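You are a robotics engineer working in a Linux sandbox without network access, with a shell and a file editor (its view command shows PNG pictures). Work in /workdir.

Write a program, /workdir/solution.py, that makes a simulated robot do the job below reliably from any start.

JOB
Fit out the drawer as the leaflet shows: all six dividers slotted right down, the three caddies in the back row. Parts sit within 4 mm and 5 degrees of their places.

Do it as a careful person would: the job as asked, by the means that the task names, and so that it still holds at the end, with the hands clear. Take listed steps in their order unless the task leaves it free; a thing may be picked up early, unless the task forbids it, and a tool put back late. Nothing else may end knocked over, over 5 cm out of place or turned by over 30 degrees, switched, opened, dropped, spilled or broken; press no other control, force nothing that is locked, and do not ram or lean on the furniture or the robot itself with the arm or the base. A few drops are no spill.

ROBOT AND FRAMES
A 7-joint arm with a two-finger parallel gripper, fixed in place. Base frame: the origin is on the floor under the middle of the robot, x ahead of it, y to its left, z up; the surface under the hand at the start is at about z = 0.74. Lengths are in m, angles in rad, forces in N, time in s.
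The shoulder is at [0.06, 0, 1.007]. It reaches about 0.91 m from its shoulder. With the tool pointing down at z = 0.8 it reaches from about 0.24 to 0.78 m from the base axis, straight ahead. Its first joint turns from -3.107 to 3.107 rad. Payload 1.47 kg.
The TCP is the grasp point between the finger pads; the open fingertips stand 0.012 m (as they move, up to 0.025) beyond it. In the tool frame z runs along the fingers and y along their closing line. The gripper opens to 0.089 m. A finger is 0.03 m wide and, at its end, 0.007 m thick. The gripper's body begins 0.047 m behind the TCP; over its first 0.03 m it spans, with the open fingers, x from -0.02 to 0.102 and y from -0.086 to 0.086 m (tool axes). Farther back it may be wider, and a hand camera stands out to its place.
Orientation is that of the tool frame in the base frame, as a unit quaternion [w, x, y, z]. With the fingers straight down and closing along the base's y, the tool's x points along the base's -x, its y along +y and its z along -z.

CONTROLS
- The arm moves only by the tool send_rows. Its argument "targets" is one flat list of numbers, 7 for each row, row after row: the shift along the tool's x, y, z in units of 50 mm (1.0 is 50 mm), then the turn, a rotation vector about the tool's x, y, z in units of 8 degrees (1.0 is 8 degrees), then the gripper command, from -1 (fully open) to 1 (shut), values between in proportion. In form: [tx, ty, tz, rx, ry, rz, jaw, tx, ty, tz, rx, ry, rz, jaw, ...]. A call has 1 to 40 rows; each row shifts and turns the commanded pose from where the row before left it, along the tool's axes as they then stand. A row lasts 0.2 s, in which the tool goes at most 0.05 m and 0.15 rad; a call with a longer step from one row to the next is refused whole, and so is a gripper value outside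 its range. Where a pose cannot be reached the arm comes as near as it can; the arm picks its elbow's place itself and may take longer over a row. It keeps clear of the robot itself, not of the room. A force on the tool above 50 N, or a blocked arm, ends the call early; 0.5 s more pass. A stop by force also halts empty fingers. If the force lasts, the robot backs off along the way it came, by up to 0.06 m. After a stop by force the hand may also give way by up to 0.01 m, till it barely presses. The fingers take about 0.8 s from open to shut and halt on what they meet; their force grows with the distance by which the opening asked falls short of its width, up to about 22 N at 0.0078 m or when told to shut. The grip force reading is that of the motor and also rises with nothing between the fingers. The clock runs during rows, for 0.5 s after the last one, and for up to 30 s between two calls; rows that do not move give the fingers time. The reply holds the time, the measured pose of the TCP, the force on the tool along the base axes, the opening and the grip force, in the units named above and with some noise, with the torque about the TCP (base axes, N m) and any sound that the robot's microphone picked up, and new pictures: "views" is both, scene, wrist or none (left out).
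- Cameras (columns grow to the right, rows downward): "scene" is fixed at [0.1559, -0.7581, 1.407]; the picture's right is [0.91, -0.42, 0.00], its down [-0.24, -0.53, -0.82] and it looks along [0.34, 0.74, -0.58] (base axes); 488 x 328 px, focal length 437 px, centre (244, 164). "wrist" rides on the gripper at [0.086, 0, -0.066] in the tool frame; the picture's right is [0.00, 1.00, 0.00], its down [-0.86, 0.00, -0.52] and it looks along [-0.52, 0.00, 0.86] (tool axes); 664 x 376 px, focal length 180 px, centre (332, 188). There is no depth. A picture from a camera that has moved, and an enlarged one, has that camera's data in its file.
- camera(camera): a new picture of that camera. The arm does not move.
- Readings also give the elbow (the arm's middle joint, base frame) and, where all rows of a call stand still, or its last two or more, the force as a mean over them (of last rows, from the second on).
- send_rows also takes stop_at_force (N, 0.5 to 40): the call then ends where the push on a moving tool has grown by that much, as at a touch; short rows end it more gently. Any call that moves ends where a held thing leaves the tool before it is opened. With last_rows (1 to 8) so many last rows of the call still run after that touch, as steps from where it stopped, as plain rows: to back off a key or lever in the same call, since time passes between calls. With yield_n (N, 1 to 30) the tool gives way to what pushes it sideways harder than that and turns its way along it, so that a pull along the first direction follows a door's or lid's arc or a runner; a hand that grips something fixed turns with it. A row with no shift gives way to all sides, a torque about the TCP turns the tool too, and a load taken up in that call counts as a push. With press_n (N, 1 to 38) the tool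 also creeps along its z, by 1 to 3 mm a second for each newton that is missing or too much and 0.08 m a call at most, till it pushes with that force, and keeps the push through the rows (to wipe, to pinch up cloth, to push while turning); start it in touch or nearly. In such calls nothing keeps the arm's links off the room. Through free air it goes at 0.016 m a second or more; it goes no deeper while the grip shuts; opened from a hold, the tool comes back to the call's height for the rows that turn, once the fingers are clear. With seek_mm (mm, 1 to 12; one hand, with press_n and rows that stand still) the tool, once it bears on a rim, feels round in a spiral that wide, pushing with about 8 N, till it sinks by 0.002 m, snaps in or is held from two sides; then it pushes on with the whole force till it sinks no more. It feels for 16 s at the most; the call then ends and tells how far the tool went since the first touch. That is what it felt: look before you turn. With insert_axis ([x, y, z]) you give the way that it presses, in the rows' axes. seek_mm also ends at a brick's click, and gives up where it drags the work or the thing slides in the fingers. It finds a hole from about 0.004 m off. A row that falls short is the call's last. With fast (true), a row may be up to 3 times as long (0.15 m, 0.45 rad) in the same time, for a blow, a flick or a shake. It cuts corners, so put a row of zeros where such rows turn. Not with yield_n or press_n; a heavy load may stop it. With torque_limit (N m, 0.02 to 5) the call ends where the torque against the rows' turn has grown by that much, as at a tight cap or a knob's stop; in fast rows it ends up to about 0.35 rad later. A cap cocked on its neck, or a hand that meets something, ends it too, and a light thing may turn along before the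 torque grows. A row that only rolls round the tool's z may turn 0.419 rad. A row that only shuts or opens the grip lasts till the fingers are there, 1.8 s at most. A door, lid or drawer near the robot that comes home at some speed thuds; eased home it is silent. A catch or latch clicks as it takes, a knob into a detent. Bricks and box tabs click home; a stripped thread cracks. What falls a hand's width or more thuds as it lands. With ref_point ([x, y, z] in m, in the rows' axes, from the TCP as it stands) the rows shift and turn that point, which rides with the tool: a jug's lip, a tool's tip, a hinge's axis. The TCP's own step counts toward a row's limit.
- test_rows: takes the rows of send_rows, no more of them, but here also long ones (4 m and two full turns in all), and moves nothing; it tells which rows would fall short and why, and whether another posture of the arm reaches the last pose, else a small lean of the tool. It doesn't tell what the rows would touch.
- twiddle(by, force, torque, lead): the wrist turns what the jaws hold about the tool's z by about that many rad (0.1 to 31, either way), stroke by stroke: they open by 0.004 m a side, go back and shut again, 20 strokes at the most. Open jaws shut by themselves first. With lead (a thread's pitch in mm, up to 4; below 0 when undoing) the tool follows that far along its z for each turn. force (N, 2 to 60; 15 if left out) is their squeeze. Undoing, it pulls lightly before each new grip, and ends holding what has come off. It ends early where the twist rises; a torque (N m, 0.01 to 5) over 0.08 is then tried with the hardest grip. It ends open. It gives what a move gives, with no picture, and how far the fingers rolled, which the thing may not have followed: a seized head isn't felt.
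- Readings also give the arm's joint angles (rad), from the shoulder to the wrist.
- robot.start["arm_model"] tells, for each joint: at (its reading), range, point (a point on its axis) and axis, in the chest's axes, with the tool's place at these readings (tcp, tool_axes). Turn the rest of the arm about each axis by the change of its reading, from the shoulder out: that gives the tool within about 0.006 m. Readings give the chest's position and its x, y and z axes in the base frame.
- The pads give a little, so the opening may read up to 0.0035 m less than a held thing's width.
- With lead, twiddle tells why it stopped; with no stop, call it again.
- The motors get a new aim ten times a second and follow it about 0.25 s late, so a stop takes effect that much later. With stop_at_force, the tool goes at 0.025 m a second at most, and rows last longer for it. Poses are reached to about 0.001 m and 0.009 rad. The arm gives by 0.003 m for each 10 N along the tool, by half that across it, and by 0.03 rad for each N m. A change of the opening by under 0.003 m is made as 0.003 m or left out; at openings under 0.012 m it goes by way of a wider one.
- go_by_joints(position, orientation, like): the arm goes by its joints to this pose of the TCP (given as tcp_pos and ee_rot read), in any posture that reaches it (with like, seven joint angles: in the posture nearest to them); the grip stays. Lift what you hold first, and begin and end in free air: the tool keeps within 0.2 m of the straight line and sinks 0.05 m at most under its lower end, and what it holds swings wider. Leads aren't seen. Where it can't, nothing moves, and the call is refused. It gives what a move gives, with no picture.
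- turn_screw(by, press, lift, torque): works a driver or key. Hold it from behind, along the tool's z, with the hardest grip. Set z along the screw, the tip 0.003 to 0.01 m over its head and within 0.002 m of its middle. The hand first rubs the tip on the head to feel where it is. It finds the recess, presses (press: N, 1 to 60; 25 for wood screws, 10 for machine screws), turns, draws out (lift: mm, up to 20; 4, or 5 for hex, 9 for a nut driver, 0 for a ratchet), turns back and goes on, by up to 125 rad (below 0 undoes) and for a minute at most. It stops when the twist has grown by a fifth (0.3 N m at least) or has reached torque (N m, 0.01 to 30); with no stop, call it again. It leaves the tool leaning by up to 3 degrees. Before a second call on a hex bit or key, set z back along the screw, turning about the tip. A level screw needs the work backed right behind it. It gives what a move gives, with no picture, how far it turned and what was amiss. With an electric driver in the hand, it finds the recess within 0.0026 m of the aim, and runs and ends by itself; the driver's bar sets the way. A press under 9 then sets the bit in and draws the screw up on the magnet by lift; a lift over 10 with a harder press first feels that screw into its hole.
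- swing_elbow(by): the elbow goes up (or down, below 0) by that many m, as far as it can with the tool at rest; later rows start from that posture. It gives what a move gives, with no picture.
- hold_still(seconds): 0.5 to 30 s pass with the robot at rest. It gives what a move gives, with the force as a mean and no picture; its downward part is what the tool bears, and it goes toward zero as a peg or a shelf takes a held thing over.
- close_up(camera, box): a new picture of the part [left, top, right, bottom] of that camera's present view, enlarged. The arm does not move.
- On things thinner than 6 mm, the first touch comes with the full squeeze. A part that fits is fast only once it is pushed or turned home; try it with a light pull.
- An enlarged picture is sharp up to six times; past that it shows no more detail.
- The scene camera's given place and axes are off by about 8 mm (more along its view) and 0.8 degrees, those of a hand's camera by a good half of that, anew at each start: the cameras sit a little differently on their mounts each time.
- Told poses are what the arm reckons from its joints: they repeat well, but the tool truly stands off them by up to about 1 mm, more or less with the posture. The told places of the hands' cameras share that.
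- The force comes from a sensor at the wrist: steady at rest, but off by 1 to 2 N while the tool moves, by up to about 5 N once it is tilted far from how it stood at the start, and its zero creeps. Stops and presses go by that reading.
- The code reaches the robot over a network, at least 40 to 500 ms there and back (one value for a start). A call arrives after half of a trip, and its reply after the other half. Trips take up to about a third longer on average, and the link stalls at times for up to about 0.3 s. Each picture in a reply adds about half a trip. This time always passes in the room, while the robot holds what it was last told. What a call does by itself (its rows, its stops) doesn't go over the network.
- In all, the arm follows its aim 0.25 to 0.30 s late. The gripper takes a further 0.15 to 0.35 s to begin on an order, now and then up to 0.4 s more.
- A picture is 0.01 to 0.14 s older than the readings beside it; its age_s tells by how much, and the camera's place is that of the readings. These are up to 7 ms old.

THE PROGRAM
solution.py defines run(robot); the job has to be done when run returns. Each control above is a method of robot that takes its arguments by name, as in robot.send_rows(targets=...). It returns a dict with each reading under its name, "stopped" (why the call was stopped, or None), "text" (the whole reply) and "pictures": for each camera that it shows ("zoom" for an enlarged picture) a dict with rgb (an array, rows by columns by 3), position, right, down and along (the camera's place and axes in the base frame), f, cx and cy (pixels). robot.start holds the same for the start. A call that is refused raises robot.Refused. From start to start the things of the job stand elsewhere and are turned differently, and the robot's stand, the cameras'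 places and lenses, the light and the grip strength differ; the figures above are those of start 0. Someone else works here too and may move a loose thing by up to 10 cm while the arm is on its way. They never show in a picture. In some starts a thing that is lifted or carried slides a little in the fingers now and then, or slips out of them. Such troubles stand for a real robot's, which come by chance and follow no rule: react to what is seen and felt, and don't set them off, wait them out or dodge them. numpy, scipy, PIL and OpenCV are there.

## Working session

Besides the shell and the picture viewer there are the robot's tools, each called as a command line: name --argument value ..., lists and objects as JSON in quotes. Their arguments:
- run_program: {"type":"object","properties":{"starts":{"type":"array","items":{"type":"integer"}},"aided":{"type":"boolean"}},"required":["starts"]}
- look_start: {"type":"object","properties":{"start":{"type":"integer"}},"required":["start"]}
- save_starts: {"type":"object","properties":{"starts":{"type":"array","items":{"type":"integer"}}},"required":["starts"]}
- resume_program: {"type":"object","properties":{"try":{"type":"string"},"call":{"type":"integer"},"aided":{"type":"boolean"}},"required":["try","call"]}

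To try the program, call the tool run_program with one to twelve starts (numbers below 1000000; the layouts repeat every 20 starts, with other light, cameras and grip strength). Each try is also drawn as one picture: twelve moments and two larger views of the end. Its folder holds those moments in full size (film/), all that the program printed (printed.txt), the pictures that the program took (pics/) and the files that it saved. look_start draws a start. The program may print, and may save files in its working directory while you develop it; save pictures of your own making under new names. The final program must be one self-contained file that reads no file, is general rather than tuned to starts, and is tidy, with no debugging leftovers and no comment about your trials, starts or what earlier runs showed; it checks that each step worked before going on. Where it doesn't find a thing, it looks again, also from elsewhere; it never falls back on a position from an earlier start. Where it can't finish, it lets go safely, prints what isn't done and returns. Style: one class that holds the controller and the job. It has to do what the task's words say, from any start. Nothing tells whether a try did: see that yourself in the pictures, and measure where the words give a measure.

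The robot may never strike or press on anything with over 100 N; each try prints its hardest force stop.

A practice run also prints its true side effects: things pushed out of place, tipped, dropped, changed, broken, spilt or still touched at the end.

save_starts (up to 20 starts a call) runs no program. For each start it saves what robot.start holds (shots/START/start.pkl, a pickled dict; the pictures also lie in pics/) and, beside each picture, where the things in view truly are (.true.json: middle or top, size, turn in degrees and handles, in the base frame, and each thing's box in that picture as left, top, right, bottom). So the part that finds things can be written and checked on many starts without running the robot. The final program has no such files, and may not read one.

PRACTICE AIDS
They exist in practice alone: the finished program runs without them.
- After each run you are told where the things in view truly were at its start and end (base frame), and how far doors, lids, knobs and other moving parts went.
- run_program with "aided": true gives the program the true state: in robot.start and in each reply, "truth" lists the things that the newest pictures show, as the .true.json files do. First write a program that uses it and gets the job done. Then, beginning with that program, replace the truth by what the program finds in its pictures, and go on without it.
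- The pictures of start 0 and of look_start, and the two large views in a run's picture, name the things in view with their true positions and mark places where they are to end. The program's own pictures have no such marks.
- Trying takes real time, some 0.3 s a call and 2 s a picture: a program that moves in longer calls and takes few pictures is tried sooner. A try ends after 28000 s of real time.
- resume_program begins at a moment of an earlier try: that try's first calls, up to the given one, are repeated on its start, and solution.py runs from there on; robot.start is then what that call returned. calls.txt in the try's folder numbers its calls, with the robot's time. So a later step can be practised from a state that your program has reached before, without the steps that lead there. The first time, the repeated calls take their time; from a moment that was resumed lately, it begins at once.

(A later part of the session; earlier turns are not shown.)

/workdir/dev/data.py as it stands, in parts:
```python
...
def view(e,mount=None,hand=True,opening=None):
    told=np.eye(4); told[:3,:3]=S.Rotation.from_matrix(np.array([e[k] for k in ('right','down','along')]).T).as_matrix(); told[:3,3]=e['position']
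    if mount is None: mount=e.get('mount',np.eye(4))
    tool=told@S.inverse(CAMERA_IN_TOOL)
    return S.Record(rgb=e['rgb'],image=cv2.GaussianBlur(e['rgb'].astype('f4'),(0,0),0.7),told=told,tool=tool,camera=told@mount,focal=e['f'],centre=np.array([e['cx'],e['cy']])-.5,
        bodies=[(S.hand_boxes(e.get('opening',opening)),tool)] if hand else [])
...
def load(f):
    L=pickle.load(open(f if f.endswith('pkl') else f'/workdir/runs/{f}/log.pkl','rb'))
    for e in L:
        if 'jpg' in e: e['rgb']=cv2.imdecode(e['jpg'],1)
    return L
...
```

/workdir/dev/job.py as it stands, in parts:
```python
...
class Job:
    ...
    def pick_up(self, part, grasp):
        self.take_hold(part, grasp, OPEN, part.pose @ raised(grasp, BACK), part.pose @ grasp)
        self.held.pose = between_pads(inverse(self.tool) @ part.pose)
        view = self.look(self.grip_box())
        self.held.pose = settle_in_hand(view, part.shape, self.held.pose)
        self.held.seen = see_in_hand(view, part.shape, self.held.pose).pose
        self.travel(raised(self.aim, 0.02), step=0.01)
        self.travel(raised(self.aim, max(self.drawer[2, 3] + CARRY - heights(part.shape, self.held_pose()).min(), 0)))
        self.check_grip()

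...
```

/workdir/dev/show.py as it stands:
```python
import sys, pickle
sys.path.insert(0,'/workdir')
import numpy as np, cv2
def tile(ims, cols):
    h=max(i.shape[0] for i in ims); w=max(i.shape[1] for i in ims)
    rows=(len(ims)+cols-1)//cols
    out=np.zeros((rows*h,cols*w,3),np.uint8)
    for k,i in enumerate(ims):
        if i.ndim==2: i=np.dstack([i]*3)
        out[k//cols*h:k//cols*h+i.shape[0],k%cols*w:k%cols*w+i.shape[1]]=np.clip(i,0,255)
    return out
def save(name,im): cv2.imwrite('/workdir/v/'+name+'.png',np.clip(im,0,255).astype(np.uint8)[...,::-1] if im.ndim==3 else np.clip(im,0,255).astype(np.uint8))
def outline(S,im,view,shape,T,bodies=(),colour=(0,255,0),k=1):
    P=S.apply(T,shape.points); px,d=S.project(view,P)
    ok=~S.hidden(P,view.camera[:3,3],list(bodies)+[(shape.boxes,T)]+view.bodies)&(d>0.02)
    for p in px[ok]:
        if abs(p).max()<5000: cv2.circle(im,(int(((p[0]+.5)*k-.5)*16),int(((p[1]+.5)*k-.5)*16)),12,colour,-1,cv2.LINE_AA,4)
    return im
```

run_program --starts '[20,21,22,23,24,25,26,27,28,29,30,31]'

```text
start 20: the program ran to its end; ended at 456 s after 338 calls; force stops 0; side effects: none; picture: runs/023_start20/film.png
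truly, at the start (base frame, m): long divider middle [0.45, 0.272, 0.777], turned 0.0 degrees; long divider middle [0.45, 0.232, 0.777], turned 0.0 degrees; full-width divider middle [0.45, 0.192, 0.777], turned 0.0 degrees; middle divider middle [0.45, -0.185, 0.777], turned 0.0 degrees; short divider middle [0.375, -0.22, 0.777], turned 0.0 degrees; short divider middle [0.525, -0.22, 0.777], turned 0.0 degrees; oak caddy middle [0.334, -0.279, 0.788], turned 0.0 degrees; oak caddy middle [0.45, -0.279, 0.788], turned 0.0 degrees; oak caddy middle [0.566, -0.279, 0.788], turned 0.0 degrees; orange t-shirt middle [0.47, -0.445, 0.759], its own corners (two of the hem, then the upper outer ends) [[0.542, -0.399, 0.742], [0.561, -0.41, 0.742], [0.508, -0.495, 0.741], [0.534, -0.493, 0.742]], the middle of its top edge [0.375, -0.456, 0.761], 23% lying open
truly, at the end (base frame, m): long divider middle [0.463, -0.041, 0.783], turned 0.0 degrees; long divider middle [0.462, 0.053, 0.783], turned 0.0 degrees; full-width divider middle [0.52, 0.006, 0.783], turned 90.0 degrees; middle divider middle [0.462, 0.052, 0.783], turned -90.0 degrees; short divider middle [0.404, 0.099, 0.783], turned -90.0 degrees; short divider middle [0.404, -0.087, 0.783], turned 90.0 degrees; oak caddy middle [0.552, -0.088, 0.794], turned 90.0 degrees; oak caddy middle [0.551, 0.006, 0.794], turned 90.0 degrees; oak caddy middle [0.552, 0.1, 0.794], turned 90.0 degrees; grooved drawer middle [0.444, 0.006, 0.788], turned -90.0 degrees; parts board middle [0.45, -0.01, 0.751], turned -90.0 degrees; drawer leaflet middle [0.876, -0.099, 0.873], turned -79.0 degrees; orange t-shirt middle [0.47, -0.445, 0.759], its own corners (two of the hem, then the upper outer ends) [[0.542, -0.399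, 0.742], [0.561, -0.41, 0.742], [0.508, -0.495, 0.741], [0.534, -0.493, 0.742]], the middle of its top edge [0.375, -0.456, 0.761], 23% lying open
! entry failed caddy 400.6 59
! entry failed caddy 407.9 58
! entry failed caddy 415.1 58
! trouble 416.2 caddy the caddy doesn't go in
All six dividers and three caddies are in their places.
! end: calls 338 pics 130 time 456.1 cpu 36

start 21: the program ran to its end; ended at 704 s after 591 calls; force stops 0; side effects: none; picture: runs/023_start21/film.png
truly, at the start (base frame, m): long divider middle [0.267, 0.511, 0.777], turned 45.0 degrees; long divider middle [0.295, 0.483, 0.777], turned 45.0 degrees; full-width divider middle [0.324, 0.454, 0.777], turned 45.0 degrees; middle divider middle [0.59, 0.188, 0.777], turned 45.0 degrees; short divider middle [0.562, 0.11, 0.777], turned 45.0 degrees; short divider middle [0.668, 0.216, 0.777], turned 45.0 degrees; oak caddy middle [0.575, 0.039, 0.788], turned 45.0 degrees; oak caddy middle [0.657, 0.121, 0.788], turned 45.0 degrees; oak caddy middle [0.739, 0.203, 0.788], turned 45.0 degrees; grooved drawer middle [0.451, 0.317, 0.788], turned -45.0 degrees; parts board middle [0.467, 0.311, 0.751], turned -45.0 degrees
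truly, at the end (base frame, m): long divider middle [0.498, 0.298, 0.783], turned 45.0 degrees; long divider middle [0.432, 0.365, 0.783], turned 45.0 degrees; full-width divider middle [0.506, 0.372, 0.783], turned -45.0 degrees; middle divider middle [0.432, 0.363, 0.783], turned -45.0 degrees; short divider middle [0.358, 0.356, 0.783], turned -45.0 degrees; short divider middle [0.489, 0.225, 0.783], turned 135.0 degrees; oak caddy middle [0.595, 0.328, 0.794], turned 135.0 degrees; oak caddy middle [0.529, 0.395, 0.794], turned 135.0 degrees; oak caddy middle [0.462, 0.462, 0.794], turned 135.0 degrees; grooved drawer middle [0.452, 0.318, 0.788], turned -45.0 degrees; parts board middle [0.467, 0.311, 0.751], turned -45.0 degrees; drawer leaflet middle [0.833, 0.503, 0.873], turned -48.0 degrees; orange t-shirt middle [0.789, 0.018, 0.759], its own corners (two of the hem, then the upper outer ends) [[0.807, 0.101, 0.742], [0.828, 0.107, 0.742], [0.851, 0.009, 0.741], [0.868, 0.029, 0.742]], the middle of its top edge [0.729, -0.057, 0.761], 23% lying open
! entry failed full-width divider 157.0 57
! entry failed full-width divider 166.8 57
! entry failed full-width divider 179.8 35
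! trouble 181.5 full-width divider the full-width divider slid in the fingers
! entry failed short divider 368.8 24
! entry failed short divider 382.9 23
! entry failed short divider 397.0 22
! trouble 398.8 short divider the short divider doesn't go in
! trouble 472.7 caddy the caddy slid in the fingers
! trouble 492.9 caddy the caddy slid in the fingers
! entry failed caddy 519.2 58
! entry failed caddy 526.8 56
! entry failed caddy 534.4 57
! trouble 535.4 caddy the caddy doesn't go in
! entry failed caddy 562.8 57
! entry failed caddy 570.7 57
! entry failed caddy 577.3 57
! trouble 578.3 caddy the caddy doesn't go in
! trouble 601.1 caddy the caddy slid in the fingers
All six dividers and three caddies are in their places.
! end: calls 591 pics 219 time 703.5 cpu 43

start 22: the program ran to its end; ended at 288 s after 196 calls; force stops 0; side effects: none; picture: runs/023_start22/film.png
truly, at the start (base frame, m): long divider middle [0.196, 0.582, 0.777], turned 45.0 degrees; long divider middle [0.224, 0.553, 0.777], turned 45.0 degrees; full-width divider middle [0.253, 0.525, 0.777], turned 45.0 degrees; middle divider middle [0.519, 0.259, 0.777], turned 45.0 degrees; short divider middle [0.491, 0.181, 0.777], turned 45.0 degrees; short divider middle [0.597, 0.287, 0.777], turned 45.0 degrees; oak caddy middle [0.504, 0.11, 0.788], turned 45.0 degrees; oak caddy middle [0.586, 0.192, 0.788], turned 45.0 degrees; oak caddy middle [0.668, 0.274, 0.788], turned 45.0 degrees; grooved drawer middle [0.38, 0.388, 0.788], turned -45.0 degrees; parts board middle [0.396, 0.382, 0.751], turned -45.0 degrees
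truly, at the end (base frame, m): long divider middle [0.427, 0.368, 0.783], turned 45.0 degrees; long divider middle [0.36, 0.435, 0.783], turned 45.0 degrees; full-width divider middle [0.434, 0.443, 0.783], turned 135.0 degrees; middle divider middle [0.361, 0.434, 0.783], turned -45.0 degrees; short divider middle [0.449, 0.23, 0.776], turned 45.0 degrees; short divider middle [0.597, 0.287, 0.777], turned 45.0 degrees; oak caddy middle [0.504, 0.11, 0.788], turned 45.0 degrees; oak caddy middle [0.586, 0.192, 0.788], turned 45.0 degrees; oak caddy middle [0.668, 0.274, 0.788], turned 45.0 degrees; grooved drawer middle [0.38, 0.388, 0.788], turned -45.0 degrees; parts board middle [0.396, 0.382, 0.751], turned -45.0 degrees; orange t-shirt middle [0.718, 0.089, 0.759], its own corners (two of the hem, then the upper outer ends) [[0.736, 0.172, 0.742], [0.757, 0.178, 0.742], [0.78, 0.08, 0.741], [0.797, 0.1, 0.742]], the middle of its top edge [0.658, 0.014, 0.761], 23% lying open
! trouble 175.7 middle divider the middle divider slid in the fingers
! trouble 236.7 short divider stopped in row 5: the held thing left the tool; the commanded pose is now the me
Stopped: the fingers can't get at the short divider. Not put in: short divider, short divider, caddy, caddy, caddy.
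! end: calls 196 pics 74 time 287.8 cpu 54

start 23: the program ran to its end; ended at 420 s after 304 calls; force stops 0; side effects: none; picture: runs/023_start23/film.png
truly, at the start (base frame, m): long divider middle [0.161, 0.617, 0.777], turned 45.0 degrees; long divider middle [0.189, 0.589, 0.777], turned 45.0 degrees; full-width divider middle [0.217, 0.56, 0.777], turned 45.0 degrees; middle divider middle [0.484, 0.294, 0.777], turned 45.0 degrees; short divider middle [0.456, 0.216, 0.777], turned 45.0 degrees; short divider middle [0.562, 0.322, 0.777], turned 45.0 degrees; oak caddy middle [0.468, 0.145, 0.788], turned 45.0 degrees; oak caddy middle [0.55, 0.228, 0.788], turned 45.0 degrees; oak caddy middle [0.632, 0.31, 0.788], turned 45.0 degrees; grooved drawer middle [0.345, 0.424, 0.788], turned -45.0 degrees; parts board middle [0.36, 0.417, 0.751], turned -45.0 degrees; orange t-shirt middle [0.683, 0.124, 0.759], its own corners (two of the hem, then the upper outer ends) [[0.701, 0.207, 0.742], [0.722, 0.213, 0.742], [0.744, 0.115, 0.741], [0.761, 0.135, 0.742]], the middle of its top edge [0.623, 0.049, 0.761], 23% lying open
truly, at the end (base frame, m): long divider middle [0.391, 0.404, 0.783], turned 45.0 degrees; long divider middle [0.325, 0.47, 0.783], turned 45.0 degrees; full-width divider middle [0.399, 0.478, 0.783], turned 135.0 degrees; middle divider middle [0.326, 0.469, 0.783], turned -45.0 degrees; short divider middle [0.252, 0.461, 0.783], turned -45.0 degrees; short divider middle [0.382, 0.33, 0.783], turned 135.0 degrees; oak caddy middle [0.489, 0.434, 0.794], turned 135.0 degrees; oak caddy middle [0.422, 0.5, 0.794], turned 135.0 degrees; oak caddy middle [0.355, 0.567, 0.794], turned 135.0 degrees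; grooved drawer middle [0.345, 0.424, 0.788], turned -45.0 degrees; parts board middle [0.36, 0.417, 0.751], turned -45.0 degrees; drawer leaflet middle [0.622, 0.637, 0.873], turned -39.0 degrees; orange t-shirt middle [0.683, 0.124, 0.759], its own corners (two of the hem, then the upper outer ends) [[0.701, 0.207, 0.742], [0.722, 0.213, 0.742], [0.744, 0.115, 0.741], [0.761, 0.135, 0.742]], the middle of its top edge [0.623, 0.049, 0.761], 23% lying open
! entry failed short divider 288.9 56
All six dividers and three caddies are in their places.
! end: calls 304 pics 116 time 420.0 cpu 35

start 24: the program ran to its end; ended at 835 s after 559 calls; force stops 0; side effects: none; picture: runs/023_start24/film.png
truly, at the start (base frame, m): long divider middle [0.196, 0.582, 0.777], turned 45.0 degrees; long divider middle [0.224, 0.553, 0.777], turned 45.0 degrees; full-width divider middle [0.253, 0.525, 0.777], turned 45.0 degrees; middle divider middle [0.519, 0.259, 0.777], turned 45.0 degrees; short divider middle [0.491, 0.181, 0.777], turned 45.0 degrees; short divider middle [0.597, 0.287, 0.777], turned 45.0 degrees; oak caddy middle [0.504, 0.11, 0.788], turned 45.0 degrees; oak caddy middle [0.586, 0.192, 0.788], turned 45.0 degrees; oak caddy middle [0.668, 0.274, 0.788], turned 45.0 degrees; orange t-shirt middle [0.718, 0.089, 0.759], its own corners (two of the hem, then the upper outer ends) [[0.736, 0.172, 0.742], [0.757, 0.178, 0.742], [0.78, 0.08, 0.741], [0.797, 0.1, 0.742]], the middle of its top edge [0.658, 0.014, 0.761], 23% lying open
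truly, at the end (base frame, m): long divider middle [0.427, 0.368, 0.783], turned 45.0 degrees; long divider middle [0.361, 0.435, 0.783], turned 45.0 degrees; full-width divider middle [0.435, 0.443, 0.783], turned 135.0 degrees; middle divider middle [0.519, 0.259, 0.777], turned 45.0 degrees; short divider middle [0.491, 0.181, 0.777], turned 45.0 degrees; short divider middle [0.597, 0.287, 0.777], turned 45.0 degrees; oak caddy middle [0.504, 0.11, 0.788], turned 45.0 degrees; oak caddy middle [0.586, 0.192, 0.788], turned 45.0 degrees; oak caddy middle [0.668, 0.274, 0.788], turned 45.0 degrees; grooved drawer middle [0.381, 0.389, 0.788], turned -45.0 degrees; parts board middle [0.396, 0.382, 0.751], turned -45.0 degrees; drawer leaflet middle [0.706, 0.579, 0.873], turned -33.0 degrees
! trouble 196.1 full-width divider the full-width divider slid in the fingers
! trouble 261.9 full-width divider the full-width divider slid in the fingers
! entry failed full-width divider 362.3 61
! entry failed full-width divider 417.9 39
! trouble 419.5 full-width divider the full-width divider slid in the fingers
! entry failed full-width divider 522.8 39
! trouble 524.4 full-width divider the full-width divider slid in the fingers
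! entry failed full-width divider 624.8 61
! entry failed full-width divider 640.4 61
! entry failed full-width divider 660.1 38
! trouble 661.7 full-width divider the full-width divider slid in the fingers
! entry failed full-width divider 796.0 64
! entry failed full-width divider 809.3 64
Stopped: the full-width divider could not be put in: the full-width divider slid in the fingers. Not put in: full-width divider, middle divider, short divider, short divider, caddy, caddy, caddy.
! end: calls 559 pics 203 time 835.1 cpu 134

start 25: the program ran to its end; ended at 597 s after 398 calls; force stops 0; side effects: none; picture: runs/023_start25/film.png
truly, at the start (base frame, m): long divider middle [0.4, 0.272, 0.777], turned 0.0 degrees; long divider middle [0.4, 0.232, 0.777], turned 0.0 degrees; full-width divider middle [0.4, 0.192, 0.777], turned 0.0 degrees; middle divider middle [0.4, -0.185, 0.777], turned 0.0 degrees; short divider middle [0.325, -0.22, 0.777], turned 0.0 degrees; short divider middle [0.475, -0.22, 0.777], turned 0.0 degrees; oak caddy middle [0.284, -0.279, 0.788], turned 0.0 degrees; oak caddy middle [0.4, -0.279, 0.788], turned 0.0 degrees; oak caddy middle [0.516, -0.279, 0.788], turned 0.0 degrees; orange t-shirt middle [0.42, -0.445, 0.759], its own corners (two of the hem, then the upper outer ends) [[0.492, -0.399, 0.742], [0.511, -0.41, 0.742], [0.458, -0.495, 0.741], [0.484, -0.493, 0.742]], the middle of its top edge [0.325, -0.456, 0.761], 23% lying open; grooved drawer middle [0.394, 0.005, 0.788], turned -90.0 degrees; parts board middle [0.4, -0.01, 0.751], turned -90.0 degrees; drawer leaflet middle [0.735, -0.089, 0.873], turned -87.0 degrees
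truly, at the end (base frame, m): long divider middle [0.411, -0.042, 0.783], turned 0.0 degrees; long divider middle [0.411, 0.052, 0.783], turned 0.0 degrees; full-width divider middle [0.469, 0.005, 0.783], turned 90.0 degrees; middle divider middle [0.411, 0.051, 0.783], turned -90.0 degrees; short divider middle [0.353, 0.098, 0.783], turned -90.0 degrees; short divider middle [0.353, -0.087, 0.783], turned 90.0 degrees; oak caddy middle [0.501, -0.089, 0.794], turned 90.0 degrees; oak caddy middle [0.502, 0.005, 0.794], turned 90.0 degrees; oak caddy middle [0.501, 0.098, 0.794], turned 90.0 degrees; grooved drawer middle [0.393, 0.005, 0.788], turned -90.0 degrees; parts board middle [0.4, -0.01, 0.751], turned -90.0 degrees; drawer leaflet middle [0.735, -0.089, 0.873], turned -87.0 degrees; orange t-shirt middle [0.42, -0.445, 0.759], its own corners (two of the hem, then the upper outer ends) [[0.492, -0.399, 0.742], [0.511, -0.41, 0.742], [0.458, -0.495, 0.741], [0.484, -0.493, 0.742]], the middle of its top edge [0.325, -0.456, 0.761], 23% lying open
! trouble 267.1 short divider the short divider slid in the fingers
! entry failed short divider 365.1 18
! entry failed short divider 383.3 18
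! entry failed short divider 401.1 18
! trouble 403.1 short divider the short divider doesn't go in
! trouble 473.9 caddy the caddy slid in the fingers
All six dividers and three caddies are in their places.
! end: calls 398 pics 147 time 596.5 cpu 37

start 26: the program ran to its end; ended at 400 s after 292 calls; force stops 0; side effects: none; picture: runs/023_start26/film.png
truly, at the start (base frame, m): long divider middle [0.4, 0.272, 0.777], turned 0.0 degrees; long divider middle [0.4, 0.232, 0.777], turned 0.0 degrees; full-width divider middle [0.4, 0.192, 0.777], turned 0.0 degrees; middle divider middle [0.4, -0.185, 0.777], turned 0.0 degrees; short divider middle [0.325, -0.22, 0.777], turned 0.0 degrees; short divider middle [0.475, -0.22, 0.777], turned 0.0 degrees; oak caddy middle [0.284, -0.279, 0.788], turned 0.0 degrees; oak caddy middle [0.4, -0.279, 0.788], turned 0.0 degrees; oak caddy middle [0.516, -0.279, 0.788], turned 0.0 degrees; orange t-shirt middle [0.42, -0.445, 0.759], its own corners (two of the hem, then the upper outer ends) [[0.492, -0.399, 0.742], [0.511, -0.41, 0.742], [0.458, -0.495, 0.741], [0.484, -0.493, 0.742]], the middle of its top edge [0.325, -0.456, 0.761], 23% lying open; grooved drawer middle [0.394, 0.005, 0.788], turned -90.0 degrees; parts board middle [0.4, -0.01, 0.751], turned -90.0 degrees
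truly, at the end (base frame, m): long divider middle [0.412, -0.042, 0.783], turned 0.0 degrees; long divider middle [0.412, 0.053, 0.783], turned 0.0 degrees; full-width divider middle [0.47, 0.006, 0.783], turned 90.0 degrees; middle divider middle [0.412, 0.052, 0.783], turned -90.0 degrees; short divider middle [0.354, 0.099, 0.783], turned -90.0 degrees; short divider middle [0.354, -0.088, 0.783], turned 90.0 degrees; oak caddy middle [0.501, -0.089, 0.794], turned 90.0 degrees; oak caddy middle [0.501, 0.005, 0.794], turned 90.0 degrees; oak caddy middle [0.502, 0.1, 0.794], turned 90.0 degrees; grooved drawer middle [0.394, 0.005, 0.788], turned -90.0 degrees; parts board middle [0.4, -0.01, 0.751], turned -90.0 degrees; drawer leaflet middle [0.817, -0.03, 0.873], turned -94.0 degrees; orange t-shirt middle [0.42, -0.445, 0.759], its own corners (two of the hem, then the upper outer ends) [[0.492, -0.399, 0.742], [0.511, -0.41, 0.742], [0.458, -0.495, 0.741], [0.484, -0.493, 0.742]], the middle of its top edge [0.325, -0.456, 0.761], 23% lying open
All six dividers and three caddies are in their places.
! end: calls 292 pics 111 time 399.8 cpu 36

start 27: the program ran to its end; ended at 789 s after 481 calls; force stops 0; side effects: none; picture: runs/023_start27/film.png
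truly, at the start (base frame, m): long divider middle [0.337, 0.511, 0.777], turned 45.0 degrees; long divider middle [0.366, 0.483, 0.777], turned 45.0 degrees; full-width divider middle [0.394, 0.454, 0.777], turned 45.0 degrees; middle divider middle [0.661, 0.188, 0.777], turned 45.0 degrees; short divider middle [0.632, 0.11, 0.777], turned 45.0 degrees; short divider middle [0.738, 0.216, 0.777], turned 45.0 degrees; oak caddy middle [0.645, 0.04, 0.788], turned 45.0 degrees; oak caddy middle [0.727, 0.122, 0.788], turned 45.0 degrees; oak caddy middle [0.809, 0.204, 0.788], turned 45.0 degrees; grooved drawer middle [0.522, 0.318, 0.788], turned -45.0 degrees; parts board middle [0.537, 0.311, 0.751], turned -45.0 degrees
truly, at the end (base frame, m): long divider middle [0.569, 0.299, 0.783], turned 45.0 degrees; long divider middle [0.502, 0.365, 0.783], turned 45.0 degrees; full-width divider middle [0.576, 0.372, 0.783], turned -45.0 degrees; middle divider middle [0.503, 0.364, 0.783], turned -45.0 degrees; short divider middle [0.428, 0.356, 0.783], turned -45.0 degrees; short divider middle [0.56, 0.225, 0.783], turned 135.0 degrees; oak caddy middle [0.71, 0.045, 0.776], turned 72.0 degrees; oak caddy middle [0.599, 0.395, 0.794], turned 135.0 degrees; oak caddy middle [0.532, 0.462, 0.794], turned 135.0 degrees; orange t-shirt middle [0.86, 0.018, 0.759], its own corners (two of the hem, then the upper outer ends) [[0.877, 0.101, 0.742], [0.899, 0.107, 0.742], [0.921, 0.009, 0.741], [0.938, 0.029, 0.742]], the middle of its top edge [0.8, -0.057, 0.761], 22% lying open; grooved drawer middle [0.522, 0.318, 0.788], turned -45.0 degrees; parts board middle [0.537, 0.311, 0.751], turned -45.0 degrees
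! trouble 176.5 full-width divider the full-width divider slid in the fingers
! entry failed short divider 404.4 23
! entry failed short divider 423.7 22
! entry failed short divider 443.0 21
! trouble 445.1 short divider the short divider doesn't go in
! entry failed short divider 544.4 24
! entry failed short divider 563.7 22
! entry failed short divider 583.0 21
! trouble 585.1 short divider the short divider doesn't go in
! trouble 756.1 caddy stopped in row 5: the held thing left the tool; the commanded pose is now the me
Stopped: the fingers can't get at the caddy. Not put in: caddy.
! end: calls 481 pics 176 time 788.6 cpu 54

start 28: the program ran to its end; ended at 502 s after 339 calls; force stops 0; side effects: none; picture: runs/023_start28/film.png
truly, at the start (base frame, m): long divider middle [0.161, 0.546, 0.777], turned 45.0 degrees; long divider middle [0.189, 0.518, 0.777], turned 45.0 degrees; full-width divider middle [0.217, 0.49, 0.777], turned 45.0 degrees; middle divider middle [0.484, 0.223, 0.777], turned 45.0 degrees; short divider middle [0.456, 0.145, 0.777], turned 45.0 degrees; short divider middle [0.562, 0.252, 0.777], turned 45.0 degrees; oak caddy middle [0.468, 0.075, 0.788], turned 45.0 degrees; oak caddy middle [0.55, 0.157, 0.788], turned 45.0 degrees; oak caddy middle [0.632, 0.239, 0.788], turned 45.0 degrees; grooved drawer middle [0.345, 0.353, 0.788], turned -45.0 degrees; parts board middle [0.36, 0.347, 0.751], turned -45.0 degrees; orange t-shirt middle [0.065, 0.671, 0.757], its own corners (two of the hem, then the upper outer ends) [[0.006, 0.553, 0.742], [-0.044, 0.547, 0.742], [-0.017, 0.691, 0.741], [-0.038, 0.673, 0.741]], the middle of its top edge [0.159, 0.735, 0.742], 25% lying open
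truly, at the end (base frame, m): long divider middle [0.392, 0.333, 0.783], turned 45.0 degrees; long divider middle [0.325, 0.4, 0.783], turned 45.0 degrees; full-width divider middle [0.399, 0.408, 0.783], turned 135.0 degrees; middle divider middle [0.326, 0.399, 0.783], turned -45.0 degrees; short divider middle [0.251, 0.391, 0.783], turned -45.0 degrees; short divider middle [0.383, 0.26, 0.783], turned 135.0 degrees; oak caddy middle [0.488, 0.364, 0.794], turned 135.0 degrees; oak caddy middle [0.422, 0.43, 0.794], turned 135.0 degrees; oak caddy middle [0.355, 0.497, 0.794], turned 135.0 degrees; grooved drawer middle [0.345, 0.353, 0.788], turned -45.0 degrees; parts board middle [0.36, 0.347, 0.751], turned -45.0 degrees; drawer leaflet middle [0.684, 0.505, 0.873], turned -47.0 degrees; orange t-shirt middle [0.683, 0.053, 0.759], its own corners (two of the hem, then the upper outer ends) [[0.701, 0.136, 0.742], [0.722, 0.142, 0.742], [0.744, 0.045, 0.741], [0.761, 0.065, 0.742]], the middle of its top edge [0.623, -0.022, 0.761], 23% lying open
! entry failed caddy 438.0 58
! entry failed caddy 448.0 58
! entry failed caddy 456.4 58
! trouble 457.6 caddy the caddy doesn't go in
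All six dividers and three caddies are in their places.
! end: calls 339 pics 130 time 500.9 cpu 35

start 29: the program ran to its end; ended at 598 s after 423 calls; force stops 0; side effects: none; picture: runs/023_start29/film.png
truly, at the start (base frame, m): long divider middle [0.45, 0.222, 0.777], turned 0.0 degrees; long divider middle [0.45, 0.182, 0.777], turned 0.0 degrees; full-width divider middle [0.45, 0.143, 0.777], turned 0.0 degrees; middle divider middle [0.45, -0.234, 0.777], turned 0.0 degrees; short divider middle [0.375, -0.269, 0.777], turned 0.0 degrees; short divider middle [0.525, -0.27, 0.777], turned 0.0 degrees; oak caddy middle [0.334, -0.328, 0.788], turned 0.0 degrees; oak caddy middle [0.45, -0.329, 0.788], turned 0.0 degrees; oak caddy middle [0.566, -0.329, 0.788], turned 0.0 degrees; grooved drawer middle [0.444, -0.045, 0.788], turned -90.0 degrees; parts board middle [0.45, -0.06, 0.751], turned -90.0 degrees; drawer leaflet middle [0.783, -0.153, 0.873], turned -81.0 degrees; orange t-shirt middle [0.47, -0.495, 0.759], its own corners (two of the hem, then the upper outer ends) [[0.542, -0.449, 0.742], [0.561, -0.46, 0.742], [0.508, -0.545, 0.741], [0.534, -0.543, 0.742]], the middle of its top edge [0.375, -0.506, 0.761], 23% lying open
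truly, at the end (base frame, m): long divider middle [0.463, -0.092, 0.783], turned 0.0 degrees; long divider middle [0.462, 0.002, 0.783], turned 0.0 degrees; full-width divider middle [0.52, -0.045, 0.783], turned -90.0 degrees; middle divider middle [0.462, 0.001, 0.783], turned -90.0 degrees; short divider middle [0.404, 0.048, 0.783], turned -90.0 degrees; short divider middle [0.405, -0.137, 0.783], turned 90.0 degrees; oak caddy middle [0.553, -0.139, 0.794], turned 90.0 degrees; oak caddy middle [0.553, -0.046, 0.794], turned 90.0 degrees; oak caddy middle [0.553, 0.048, 0.794], turned 90.0 degrees; grooved drawer middle [0.444, -0.045, 0.788], turned -90.0 degrees; parts board middle [0.45, -0.06, 0.751], turned -90.0 degrees; drawer leaflet middle [0.783, -0.153, 0.873], turned -81.0 degrees; orange t-shirt middle [0.47, -0.495, 0.759], its own corners (two of the hem, then the upper outer ends) [[0.542, -0.449, 0.742], [0.561, -0.46, 0.742], [0.508, -0.545, 0.741], [0.534, -0.543, 0.742]], the middle of its top edge [0.375, -0.506, 0.761], 23% lying open
! entry failed long divider 97.7 54
! entry failed long divider 109.8 57
! entry failed long divider 162.0 53
! entry failed long divider 174.8 53
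! trouble 187.6 long divider the long divider slid in the fingers
! entry failed caddy 447.4 58
! entry failed caddy 456.1 58
! entry failed caddy 464.6 58
! trouble 465.8 caddy the caddy doesn't go in
! entry failed caddy 577.0 58
All six dividers and three caddies are in their places.
! end: calls 423 pics 164 time 597.6 cpu 40

start 30: the program ran to its end; ended at 586 s after 439 calls; force stops 0; side effects: none; picture: runs/023_start30/film.png
truly, at the start (base frame, m): long divider middle [0.231, 0.617, 0.777], turned 45.0 degrees; long divider middle [0.26, 0.589, 0.777], turned 45.0 degrees; full-width divider middle [0.288, 0.56, 0.777], turned 45.0 degrees; middle divider middle [0.555, 0.294, 0.777], turned 45.0 degrees; short divider middle [0.526, 0.216, 0.777], turned 45.0 degrees; short divider middle [0.632, 0.322, 0.777], turned 45.0 degrees; oak caddy middle [0.539, 0.146, 0.788], turned 45.0 degrees; oak caddy middle [0.621, 0.228, 0.788], turned 45.0 degrees; oak caddy middle [0.703, 0.31, 0.788], turned 45.0 degrees; grooved drawer middle [0.416, 0.424, 0.788], turned -45.0 degrees; parts board middle [0.431, 0.417, 0.751], turned -45.0 degrees
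truly, at the end (base frame, m): long divider middle [0.462, 0.404, 0.783], turned 45.0 degrees; long divider middle [0.396, 0.47, 0.783], turned 45.0 degrees; full-width divider middle [0.47, 0.478, 0.783], turned 135.0 degrees; middle divider middle [0.397, 0.469, 0.783], turned -45.0 degrees; short divider middle [0.323, 0.461, 0.783], turned -45.0 degrees; short divider middle [0.454, 0.33, 0.783], turned 135.0 degrees; oak caddy middle [0.56, 0.434, 0.794], turned 135.0 degrees; oak caddy middle [0.493, 0.5, 0.794], turned 135.0 degrees; oak caddy middle [0.427, 0.567, 0.794], turned 135.0 degrees; grooved drawer middle [0.416, 0.424, 0.788], turned -45.0 degrees; parts board middle [0.431, 0.417, 0.751], turned -45.0 degrees; drawer leaflet middle [0.685, 0.643, 0.873], turned -46.0 degrees; orange t-shirt middle [0.754, 0.124, 0.759], its own corners (two of the hem, then the upper outer ends) [[0.771, 0.207, 0.742], [0.793, 0.213, 0.742], [0.815, 0.115, 0.741], [0.832, 0.136, 0.742]], the middle of its top edge [0.693, 0.049, 0.761], 23% lying open
! trouble 192.0 full-width divider the full-width divider slid in the fingers
! entry failed short divider 316.4 22
! entry failed short divider 331.6 21
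! trouble 333.5 short divider the short divider slid in the fingers
! entry failed caddy 530.0 57
! entry failed caddy 538.2 57
! trouble 546.3 caddy the caddy slid in the fingers
All six dividers and three caddies are in their places.
! end: calls 439 pics 164 time 585.5 cpu 38

start 31: the program ran to its end; ended at 526 s after 347 calls; force stops 0; side effects: none; picture: runs/023_start31/film.png
truly, at the start (base frame, m): long divider middle [0.196, 0.582, 0.777], turned 45.0 degrees; long divider middle [0.224, 0.553, 0.777], turned 45.0 degrees; full-width divider middle [0.253, 0.525, 0.777], turned 45.0 degrees; middle divider middle [0.519, 0.259, 0.777], turned 45.0 degrees; short divider middle [0.491, 0.181, 0.777], turned 45.0 degrees; short divider middle [0.597, 0.287, 0.777], turned 45.0 degrees; oak caddy middle [0.504, 0.11, 0.788], turned 45.0 degrees; oak caddy middle [0.586, 0.192, 0.788], turned 45.0 degrees; oak caddy middle [0.668, 0.274, 0.788], turned 45.0 degrees; grooved drawer middle [0.38, 0.388, 0.788], turned -45.0 degrees; orange t-shirt middle [0.101, 0.706, 0.757], its own corners (two of the hem, then the upper outer ends) [[0.042, 0.588, 0.742], [-0.008, 0.582, 0.742], [0.019, 0.726, 0.741], [-0.002, 0.708, 0.741]], the middle of its top edge [0.195, 0.77, 0.742], 25% lying open; parts board middle [0.396, 0.382, 0.751], turned -45.0 degrees
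truly, at the end (base frame, m): long divider middle [0.426, 0.367, 0.783], turned 45.0 degrees; long divider middle [0.36, 0.434, 0.783], turned 45.0 degrees; full-width divider middle [0.434, 0.442, 0.783], turned 135.0 degrees; middle divider middle [0.361, 0.433, 0.783], turned -45.0 degrees; short divider middle [0.286, 0.426, 0.783], turned -45.0 degrees; short divider middle [0.418, 0.294, 0.783], turned 135.0 degrees; oak caddy middle [0.523, 0.398, 0.794], turned 135.0 degrees; oak caddy middle [0.457, 0.465, 0.794], turned 135.0 degrees; oak caddy middle [0.39, 0.531, 0.794], turned 135.0 degrees; grooved drawer middle [0.38, 0.388, 0.788], turned -45.0 degrees; parts board middle [0.396, 0.382, 0.751], turned -45.0 degrees; drawer leaflet middle [0.716, 0.565, 0.873], turned -41.0 degrees; orange t-shirt middle [0.718, 0.089, 0.759], its own corners (two of the hem, then the upper outer ends) [[0.736, 0.172, 0.742], [0.757, 0.178, 0.742], [0.78, 0.08, 0.741], [0.797, 0.1, 0.742]], the middle of its top edge [0.658, 0.014, 0.761], 23% lying open
! trouble 213.3 full-width divider the full-width divider slid in the fingers
! trouble 248.1 full-width divider the full-width divider slid in the fingers
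All six dividers and three caddies are in their places.
! end: calls 347 pics 129 time 525.7 cpu 37
```

```bash
cd /workdir/runs; show(){ grep -n -B$3 -A$4 -m$5 "$2" 023_start$1/trace.txt | cut -d- -f2- | grep -v "^ *[0-9]*-*   stop" | cut -c1-170; }; echo == 20; show 20 "entry failed caddy" 14 45 1 | head -70; echo == 27; show 27 "entry failed short" 18 2 1
```

```text
== 20
  inspect [-0.4  -0.59 -0.53 -0.3   4.49  4.56] 0.91 358 at [89.9   0.59  5.47] tilt 0
  home? [0.6  0.71 0.66]
  inspect [-0.36  0.17  0.    2.4  -2.89  0.02] 0.99 408 at [-128.08 -284.09   -0.08] tilt 0
  home? [287.91 260.36   6.23]
  plan caddy 2 [ 0.  0. 73.] lean 0
    grip 0.1 0.84 
    grip 1.2 0.95 
    drawer [-0.13  0.39  0.14  0.12  0.29  0.76] 0.76 464
    grip 0.6 0.83 
    drawer [ 0.2   0.12  0.17  0.3   0.23 -0.02] 0.78 395
    above    A [ 0.33  0.1  63.07] B [ 0.33  0.21 63.04] F [ 0.2  0.1 -0.4] T [-0.02  0.02 -0.01]
    pushed   A [ 0.43 -0.19 58.67] B [ 0.43 -0.08 58.64] F [0.  0.2 0.5] T [-0.04  0.08 -0.03]
    failed   A [ 0.43 -0.19 58.67] B [ 0.43 -0.08 58.64] F [0.  0.2 0.5] T [-0.04  0.08 -0.03]
153:! entry failed caddy 400.6 59
    grip 0.7 0.80 
    grip 1.2 0.97 
    drawer [ 0.16 -0.01 -0.01  0.13  0.19 -0.46] 0.75 461
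    grip 0.7 0.80 
    drawer [-0.31 -0.23 -0.2   0.19  0.15  0.2 ] 0.77 391
    above    A [ 0.2   0.97 62.47] B [ 0.2   1.09 62.44] F [ 0.4  0.2 -0.3] T [-0.03  0.05 -0.01]
    pushed   A [-0.1   0.77 58.27] B [-0.1   0.9  58.24] F [-0.1  0.3  0.4] T [-0.06  0.05 -0.03]
    failed   A [-0.1   0.77 58.27] B [-0.1   0.9  58.24] F [-0.1  0.3  0.4] T [-0.06  0.05 -0.03]
! entry failed caddy 407.9 58
    grip 0.6 0.83 
    grip 1.2 0.99 
    drawer [0.04 0.07 0.1  0.18 0.31 0.1 ] 0.75 454
    grip 0.8 0.81 
    drawer [ 0.11 -0.11  0.23  0.12  0.27  0.22] 0.77 392
    above    A [ 0.02 -0.11 62.97] B [ 0.02 -0.01 62.94] F [ 0.6  0.3 -0.3] T [-0.05  0.08 -0.01]
    pushed   A [-0.18 -0.41 58.37] B [-0.18 -0.31 58.34] F [0.1 0.2 0.5] T [-0.03  0.1  -0.03]
    failed   A [-0.18 -0.41 58.37] B [-0.18 -0.31 58.34] F [0.1 0.2 0.5] T [-0.03  0.1  -0.03]
! entry failed caddy 415.1 58
    grip 0.8 0.79 
! trouble 416.2 caddy the caddy doesn't go in
    set down [0.5  0.22 0.18] 0.0061 [-0.3, -0.1, 1.2]
  inspect [ 2.12  0.65 -0.43  0.14 -3.09  5.3 ] 0.98 403 at [ 2.12 47.65 61.59] tilt 0
  home? [ 87.75 141.79  55.68]
  plan caddy 0 [ 0.  0. 73.] lean 0
    grip 0.0 0.99 
    grip 0.0 1.00 
    drawer [ 0.02  0.37  0.15  0.08  0.13 -0.3 ] 0.76 462
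    grip 0.0 0.99 
    drawer [ 0.03 -0.36 -0.16  0.16  0.18  0.36] 0.78 397
    above    A [-0.12 -0.24 63.39] B [-0.12 -0.46 63.33] F [ 0.5 -0.1 -0.4] T [ 0.02  0.06 -0.01]
    pushed   A [ 0.33  0.01 55.75] B [ 0.33 -0.1  55.58] F [ 0.1 -0.  -0.4] T [ 0.    0.12 -0.  ]
    entered  A [ 0.27  0.16 50.19] B [ 0.27 -0.06 50.13] F [ 0.4 -0.  -0.2] T [ 0.02  0.09 -0.  ]
    grip 0.1 0.94 
    down     A [ 0.09 -0.86 -0.16] B [ 0.09 -0.64 -0.11] F [ 0.1 -0.   0.8] T [ 0.    0.11 -0.05]
  inspect [ 1.15  0.35 -0.13  2.75 -5.1   1.93] 0.93 370 at [ 90.65 -93.65   5.87] tilt 0
  home? [1.23 0.4  0.39]
! end: calls 338 pics 130 time 456.1 cpu 36
== 27
    down     A [-0.95  0.34 -0.25] B [-0.95  0.16 -0.06] F [-0.07  2.04  4.8 ] T [ 0.04 -0.08 -0.03]
  inspect [  -0.47   -0.64    0.65    4.37   -2.96 3137.65] 0.99 142 at [-57.36 -93.17   6.65] tilt 0
  home? [97.8   6.94  0.79]
  plan short divider 16 [ 0.   0.  44.5] lean 0
    grip 0.3 0.77 
    grip 0.2 0.77 
    drawer [ 0.02  0.12 -0.03  0.3   0.26  0.04] 0.88 734
    grip 0.2 0.77 
    drawer [0.18 0.12 0.13 0.47 0.26 0.21] 0.89 511
    above    A [ 1.84 -0.03 64.06] B [ 1.8   0.26 66.97] F [-0.64 -0.07  0.1 ] T [ 0.01 -0.11 -0.01]
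    pushed   A [-0.85  0.21 56.47] B [-0.9   0.32 59.37] F [-0.21  0.07 -0.1 ] T [-0.03 -0.03 -0.02]
    entered  A [-1.02  0.   50.17] B [-1.02  0.3  50.52] F [-0.42 -0.   -0.3 ] T [-0.01 -0.07 -0.01]
    grip 0.2 0.77 
    down     A [-0.39  0.6  27.3 ] B [-0.39  0.89 27.4 ] F [-0.57 -0.    0.1 ] T [-0.01 -0.1   0.01]
    down     A [-1.33  0.2  22.87] B [-1.33  0.5  23.22] F [-0.14  0.71  0.4 ] T [-0.02 -0.06 -0.04]
    failed   A [-1.33  0.2  22.87] B [-1.33  0.5  23.22] F [-0.14  0.71  0.4 ] T [-0.02 -0.06 -0.04]
131:! entry failed short divider 404.4 23
    grip 2.1 0.77 
    grip 2.1 0.75 
```

```bash
cd /workdir/dev; cat > grip.py <<'EOF'
from data import *
BY={s.name:s for s in S.SHAPES}
run=sys.argv[1]; L=pickle.load(open(f'/workdir/runs/{run}/log.pkl','rb'))
if len(sys.argv)==2:
    for e in L: print(e['call'],e['time'],e['tag'][13:],e['held'] and e['held'][0][:5], end=' | ') if 'pick_up' in e['tag'] else 0
    sys.exit()
ims=[]
for c in map(int,sys.argv[2:]):
    e=[e for e in L if e['call']>=c and e['held']][0]; e['rgb']=cv2.imdecode(e['jpg'],1); v=view(e); sh=BY[e['held'][0]]
    nxt=[g for g in L if g['call']>=e['call'] and 'check_grip' in g['tag']][0]
    im=cv2.resize(e['rgb'],None,fx=1.5,fy=1.5,interpolation=cv2.INTER_CUBIC)
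    outline(S,im,v,sh,v.tool@nxt['held'][1],k=1.5)
    cv2.putText(im,'c%d %s'%(e['call'],e['tag'][-28:]),(4,14),0,0.5,(255,255,0),1); ims.append(im)
save('a',tile(ims,2))
EOF
python grip.py 023_start20; echo; cd ../runs; for s in 20 21 23 26 28 29 30 31; do echo "== $s: $(grep -A2 'plan caddy' 023_start$s/trace.txt | grep grip | awk '{printf "%s/%s ", $2,$3}')"; done
```

```text
34 None pick_up long  | 37 None pick_up/check_grip long  | 64 None pick_up long  | 67 None pick_up/check_grip long  | 94 None pick_up full- | 97 None pick_up/check_grip full- | 124 None pick_up middl | 127 None pick_up/check_grip middl | 154 None pick_up short | 157 None pick_up/check_grip short | 184 None pick_up short | 187 None pick_up/check_grip short | 214 None pick_up caddy | 217 None pick_up/check_grip caddy | 243 None pick_up caddy | 246 None pick_up/check_grip caddy | 272 None pick_up caddy | 275 None pick_up/check_grip caddy | 318 None pick_up caddy | 321 None pick_up/check_grip caddy | 
== 20: 0.6/0.98 0.5/0.99 0.6/0.98 0.6/1.00 0.1/0.84 1.2/0.95 0.0/0.99 0.0/1.00 
== 21: 0.3/0.98 0.3/0.93 0.2/0.97 0.5/0.61 0.2/0.96 0.1/0.97 0.2/0.98 0.2/0.96 0.1/0.97 0.1/0.94 0.2/0.97 0.2/0.97 0.2/0.99 0.4/0.98 0.3/0.96 0.2/0.99 
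== 23: 0.4/0.98 0.5/0.98 0.2/0.97 0.2/0.96 0.6/0.98 0.5/0.99 
== 26: 0.2/0.97 0.3/0.98 0.2/0.97 0.1/0.98 0.9/0.99 0.4/0.83 
== 28: 0.1/0.94 0.2/0.99 0.2/0.99 0.2/0.96 0.2/0.86 0.5/0.77 0.1/0.95 0.2/0.97 
== 29: 0.1/0.84 0.2/0.84 0.4/0.90 0.2/0.92 0.5/0.99 0.4/0.96 0.1/0.88 0.5/0.88 
== 30: 0.1/0.95 0.2/0.95 0.6/0.99 0.6/0.99 0.1/0.85 0.3/0.81 0.2/0.96 0.0/0.97 
== 31: 0.2/0.99 0.2/0.97 0.1/0.99 0.2/0.95 0.7/0.99 0.6/0.99 
```

```bash
cd /workdir/dev; python grip.py 023_start20 243 272 283 318
```

```text
(no output)
```

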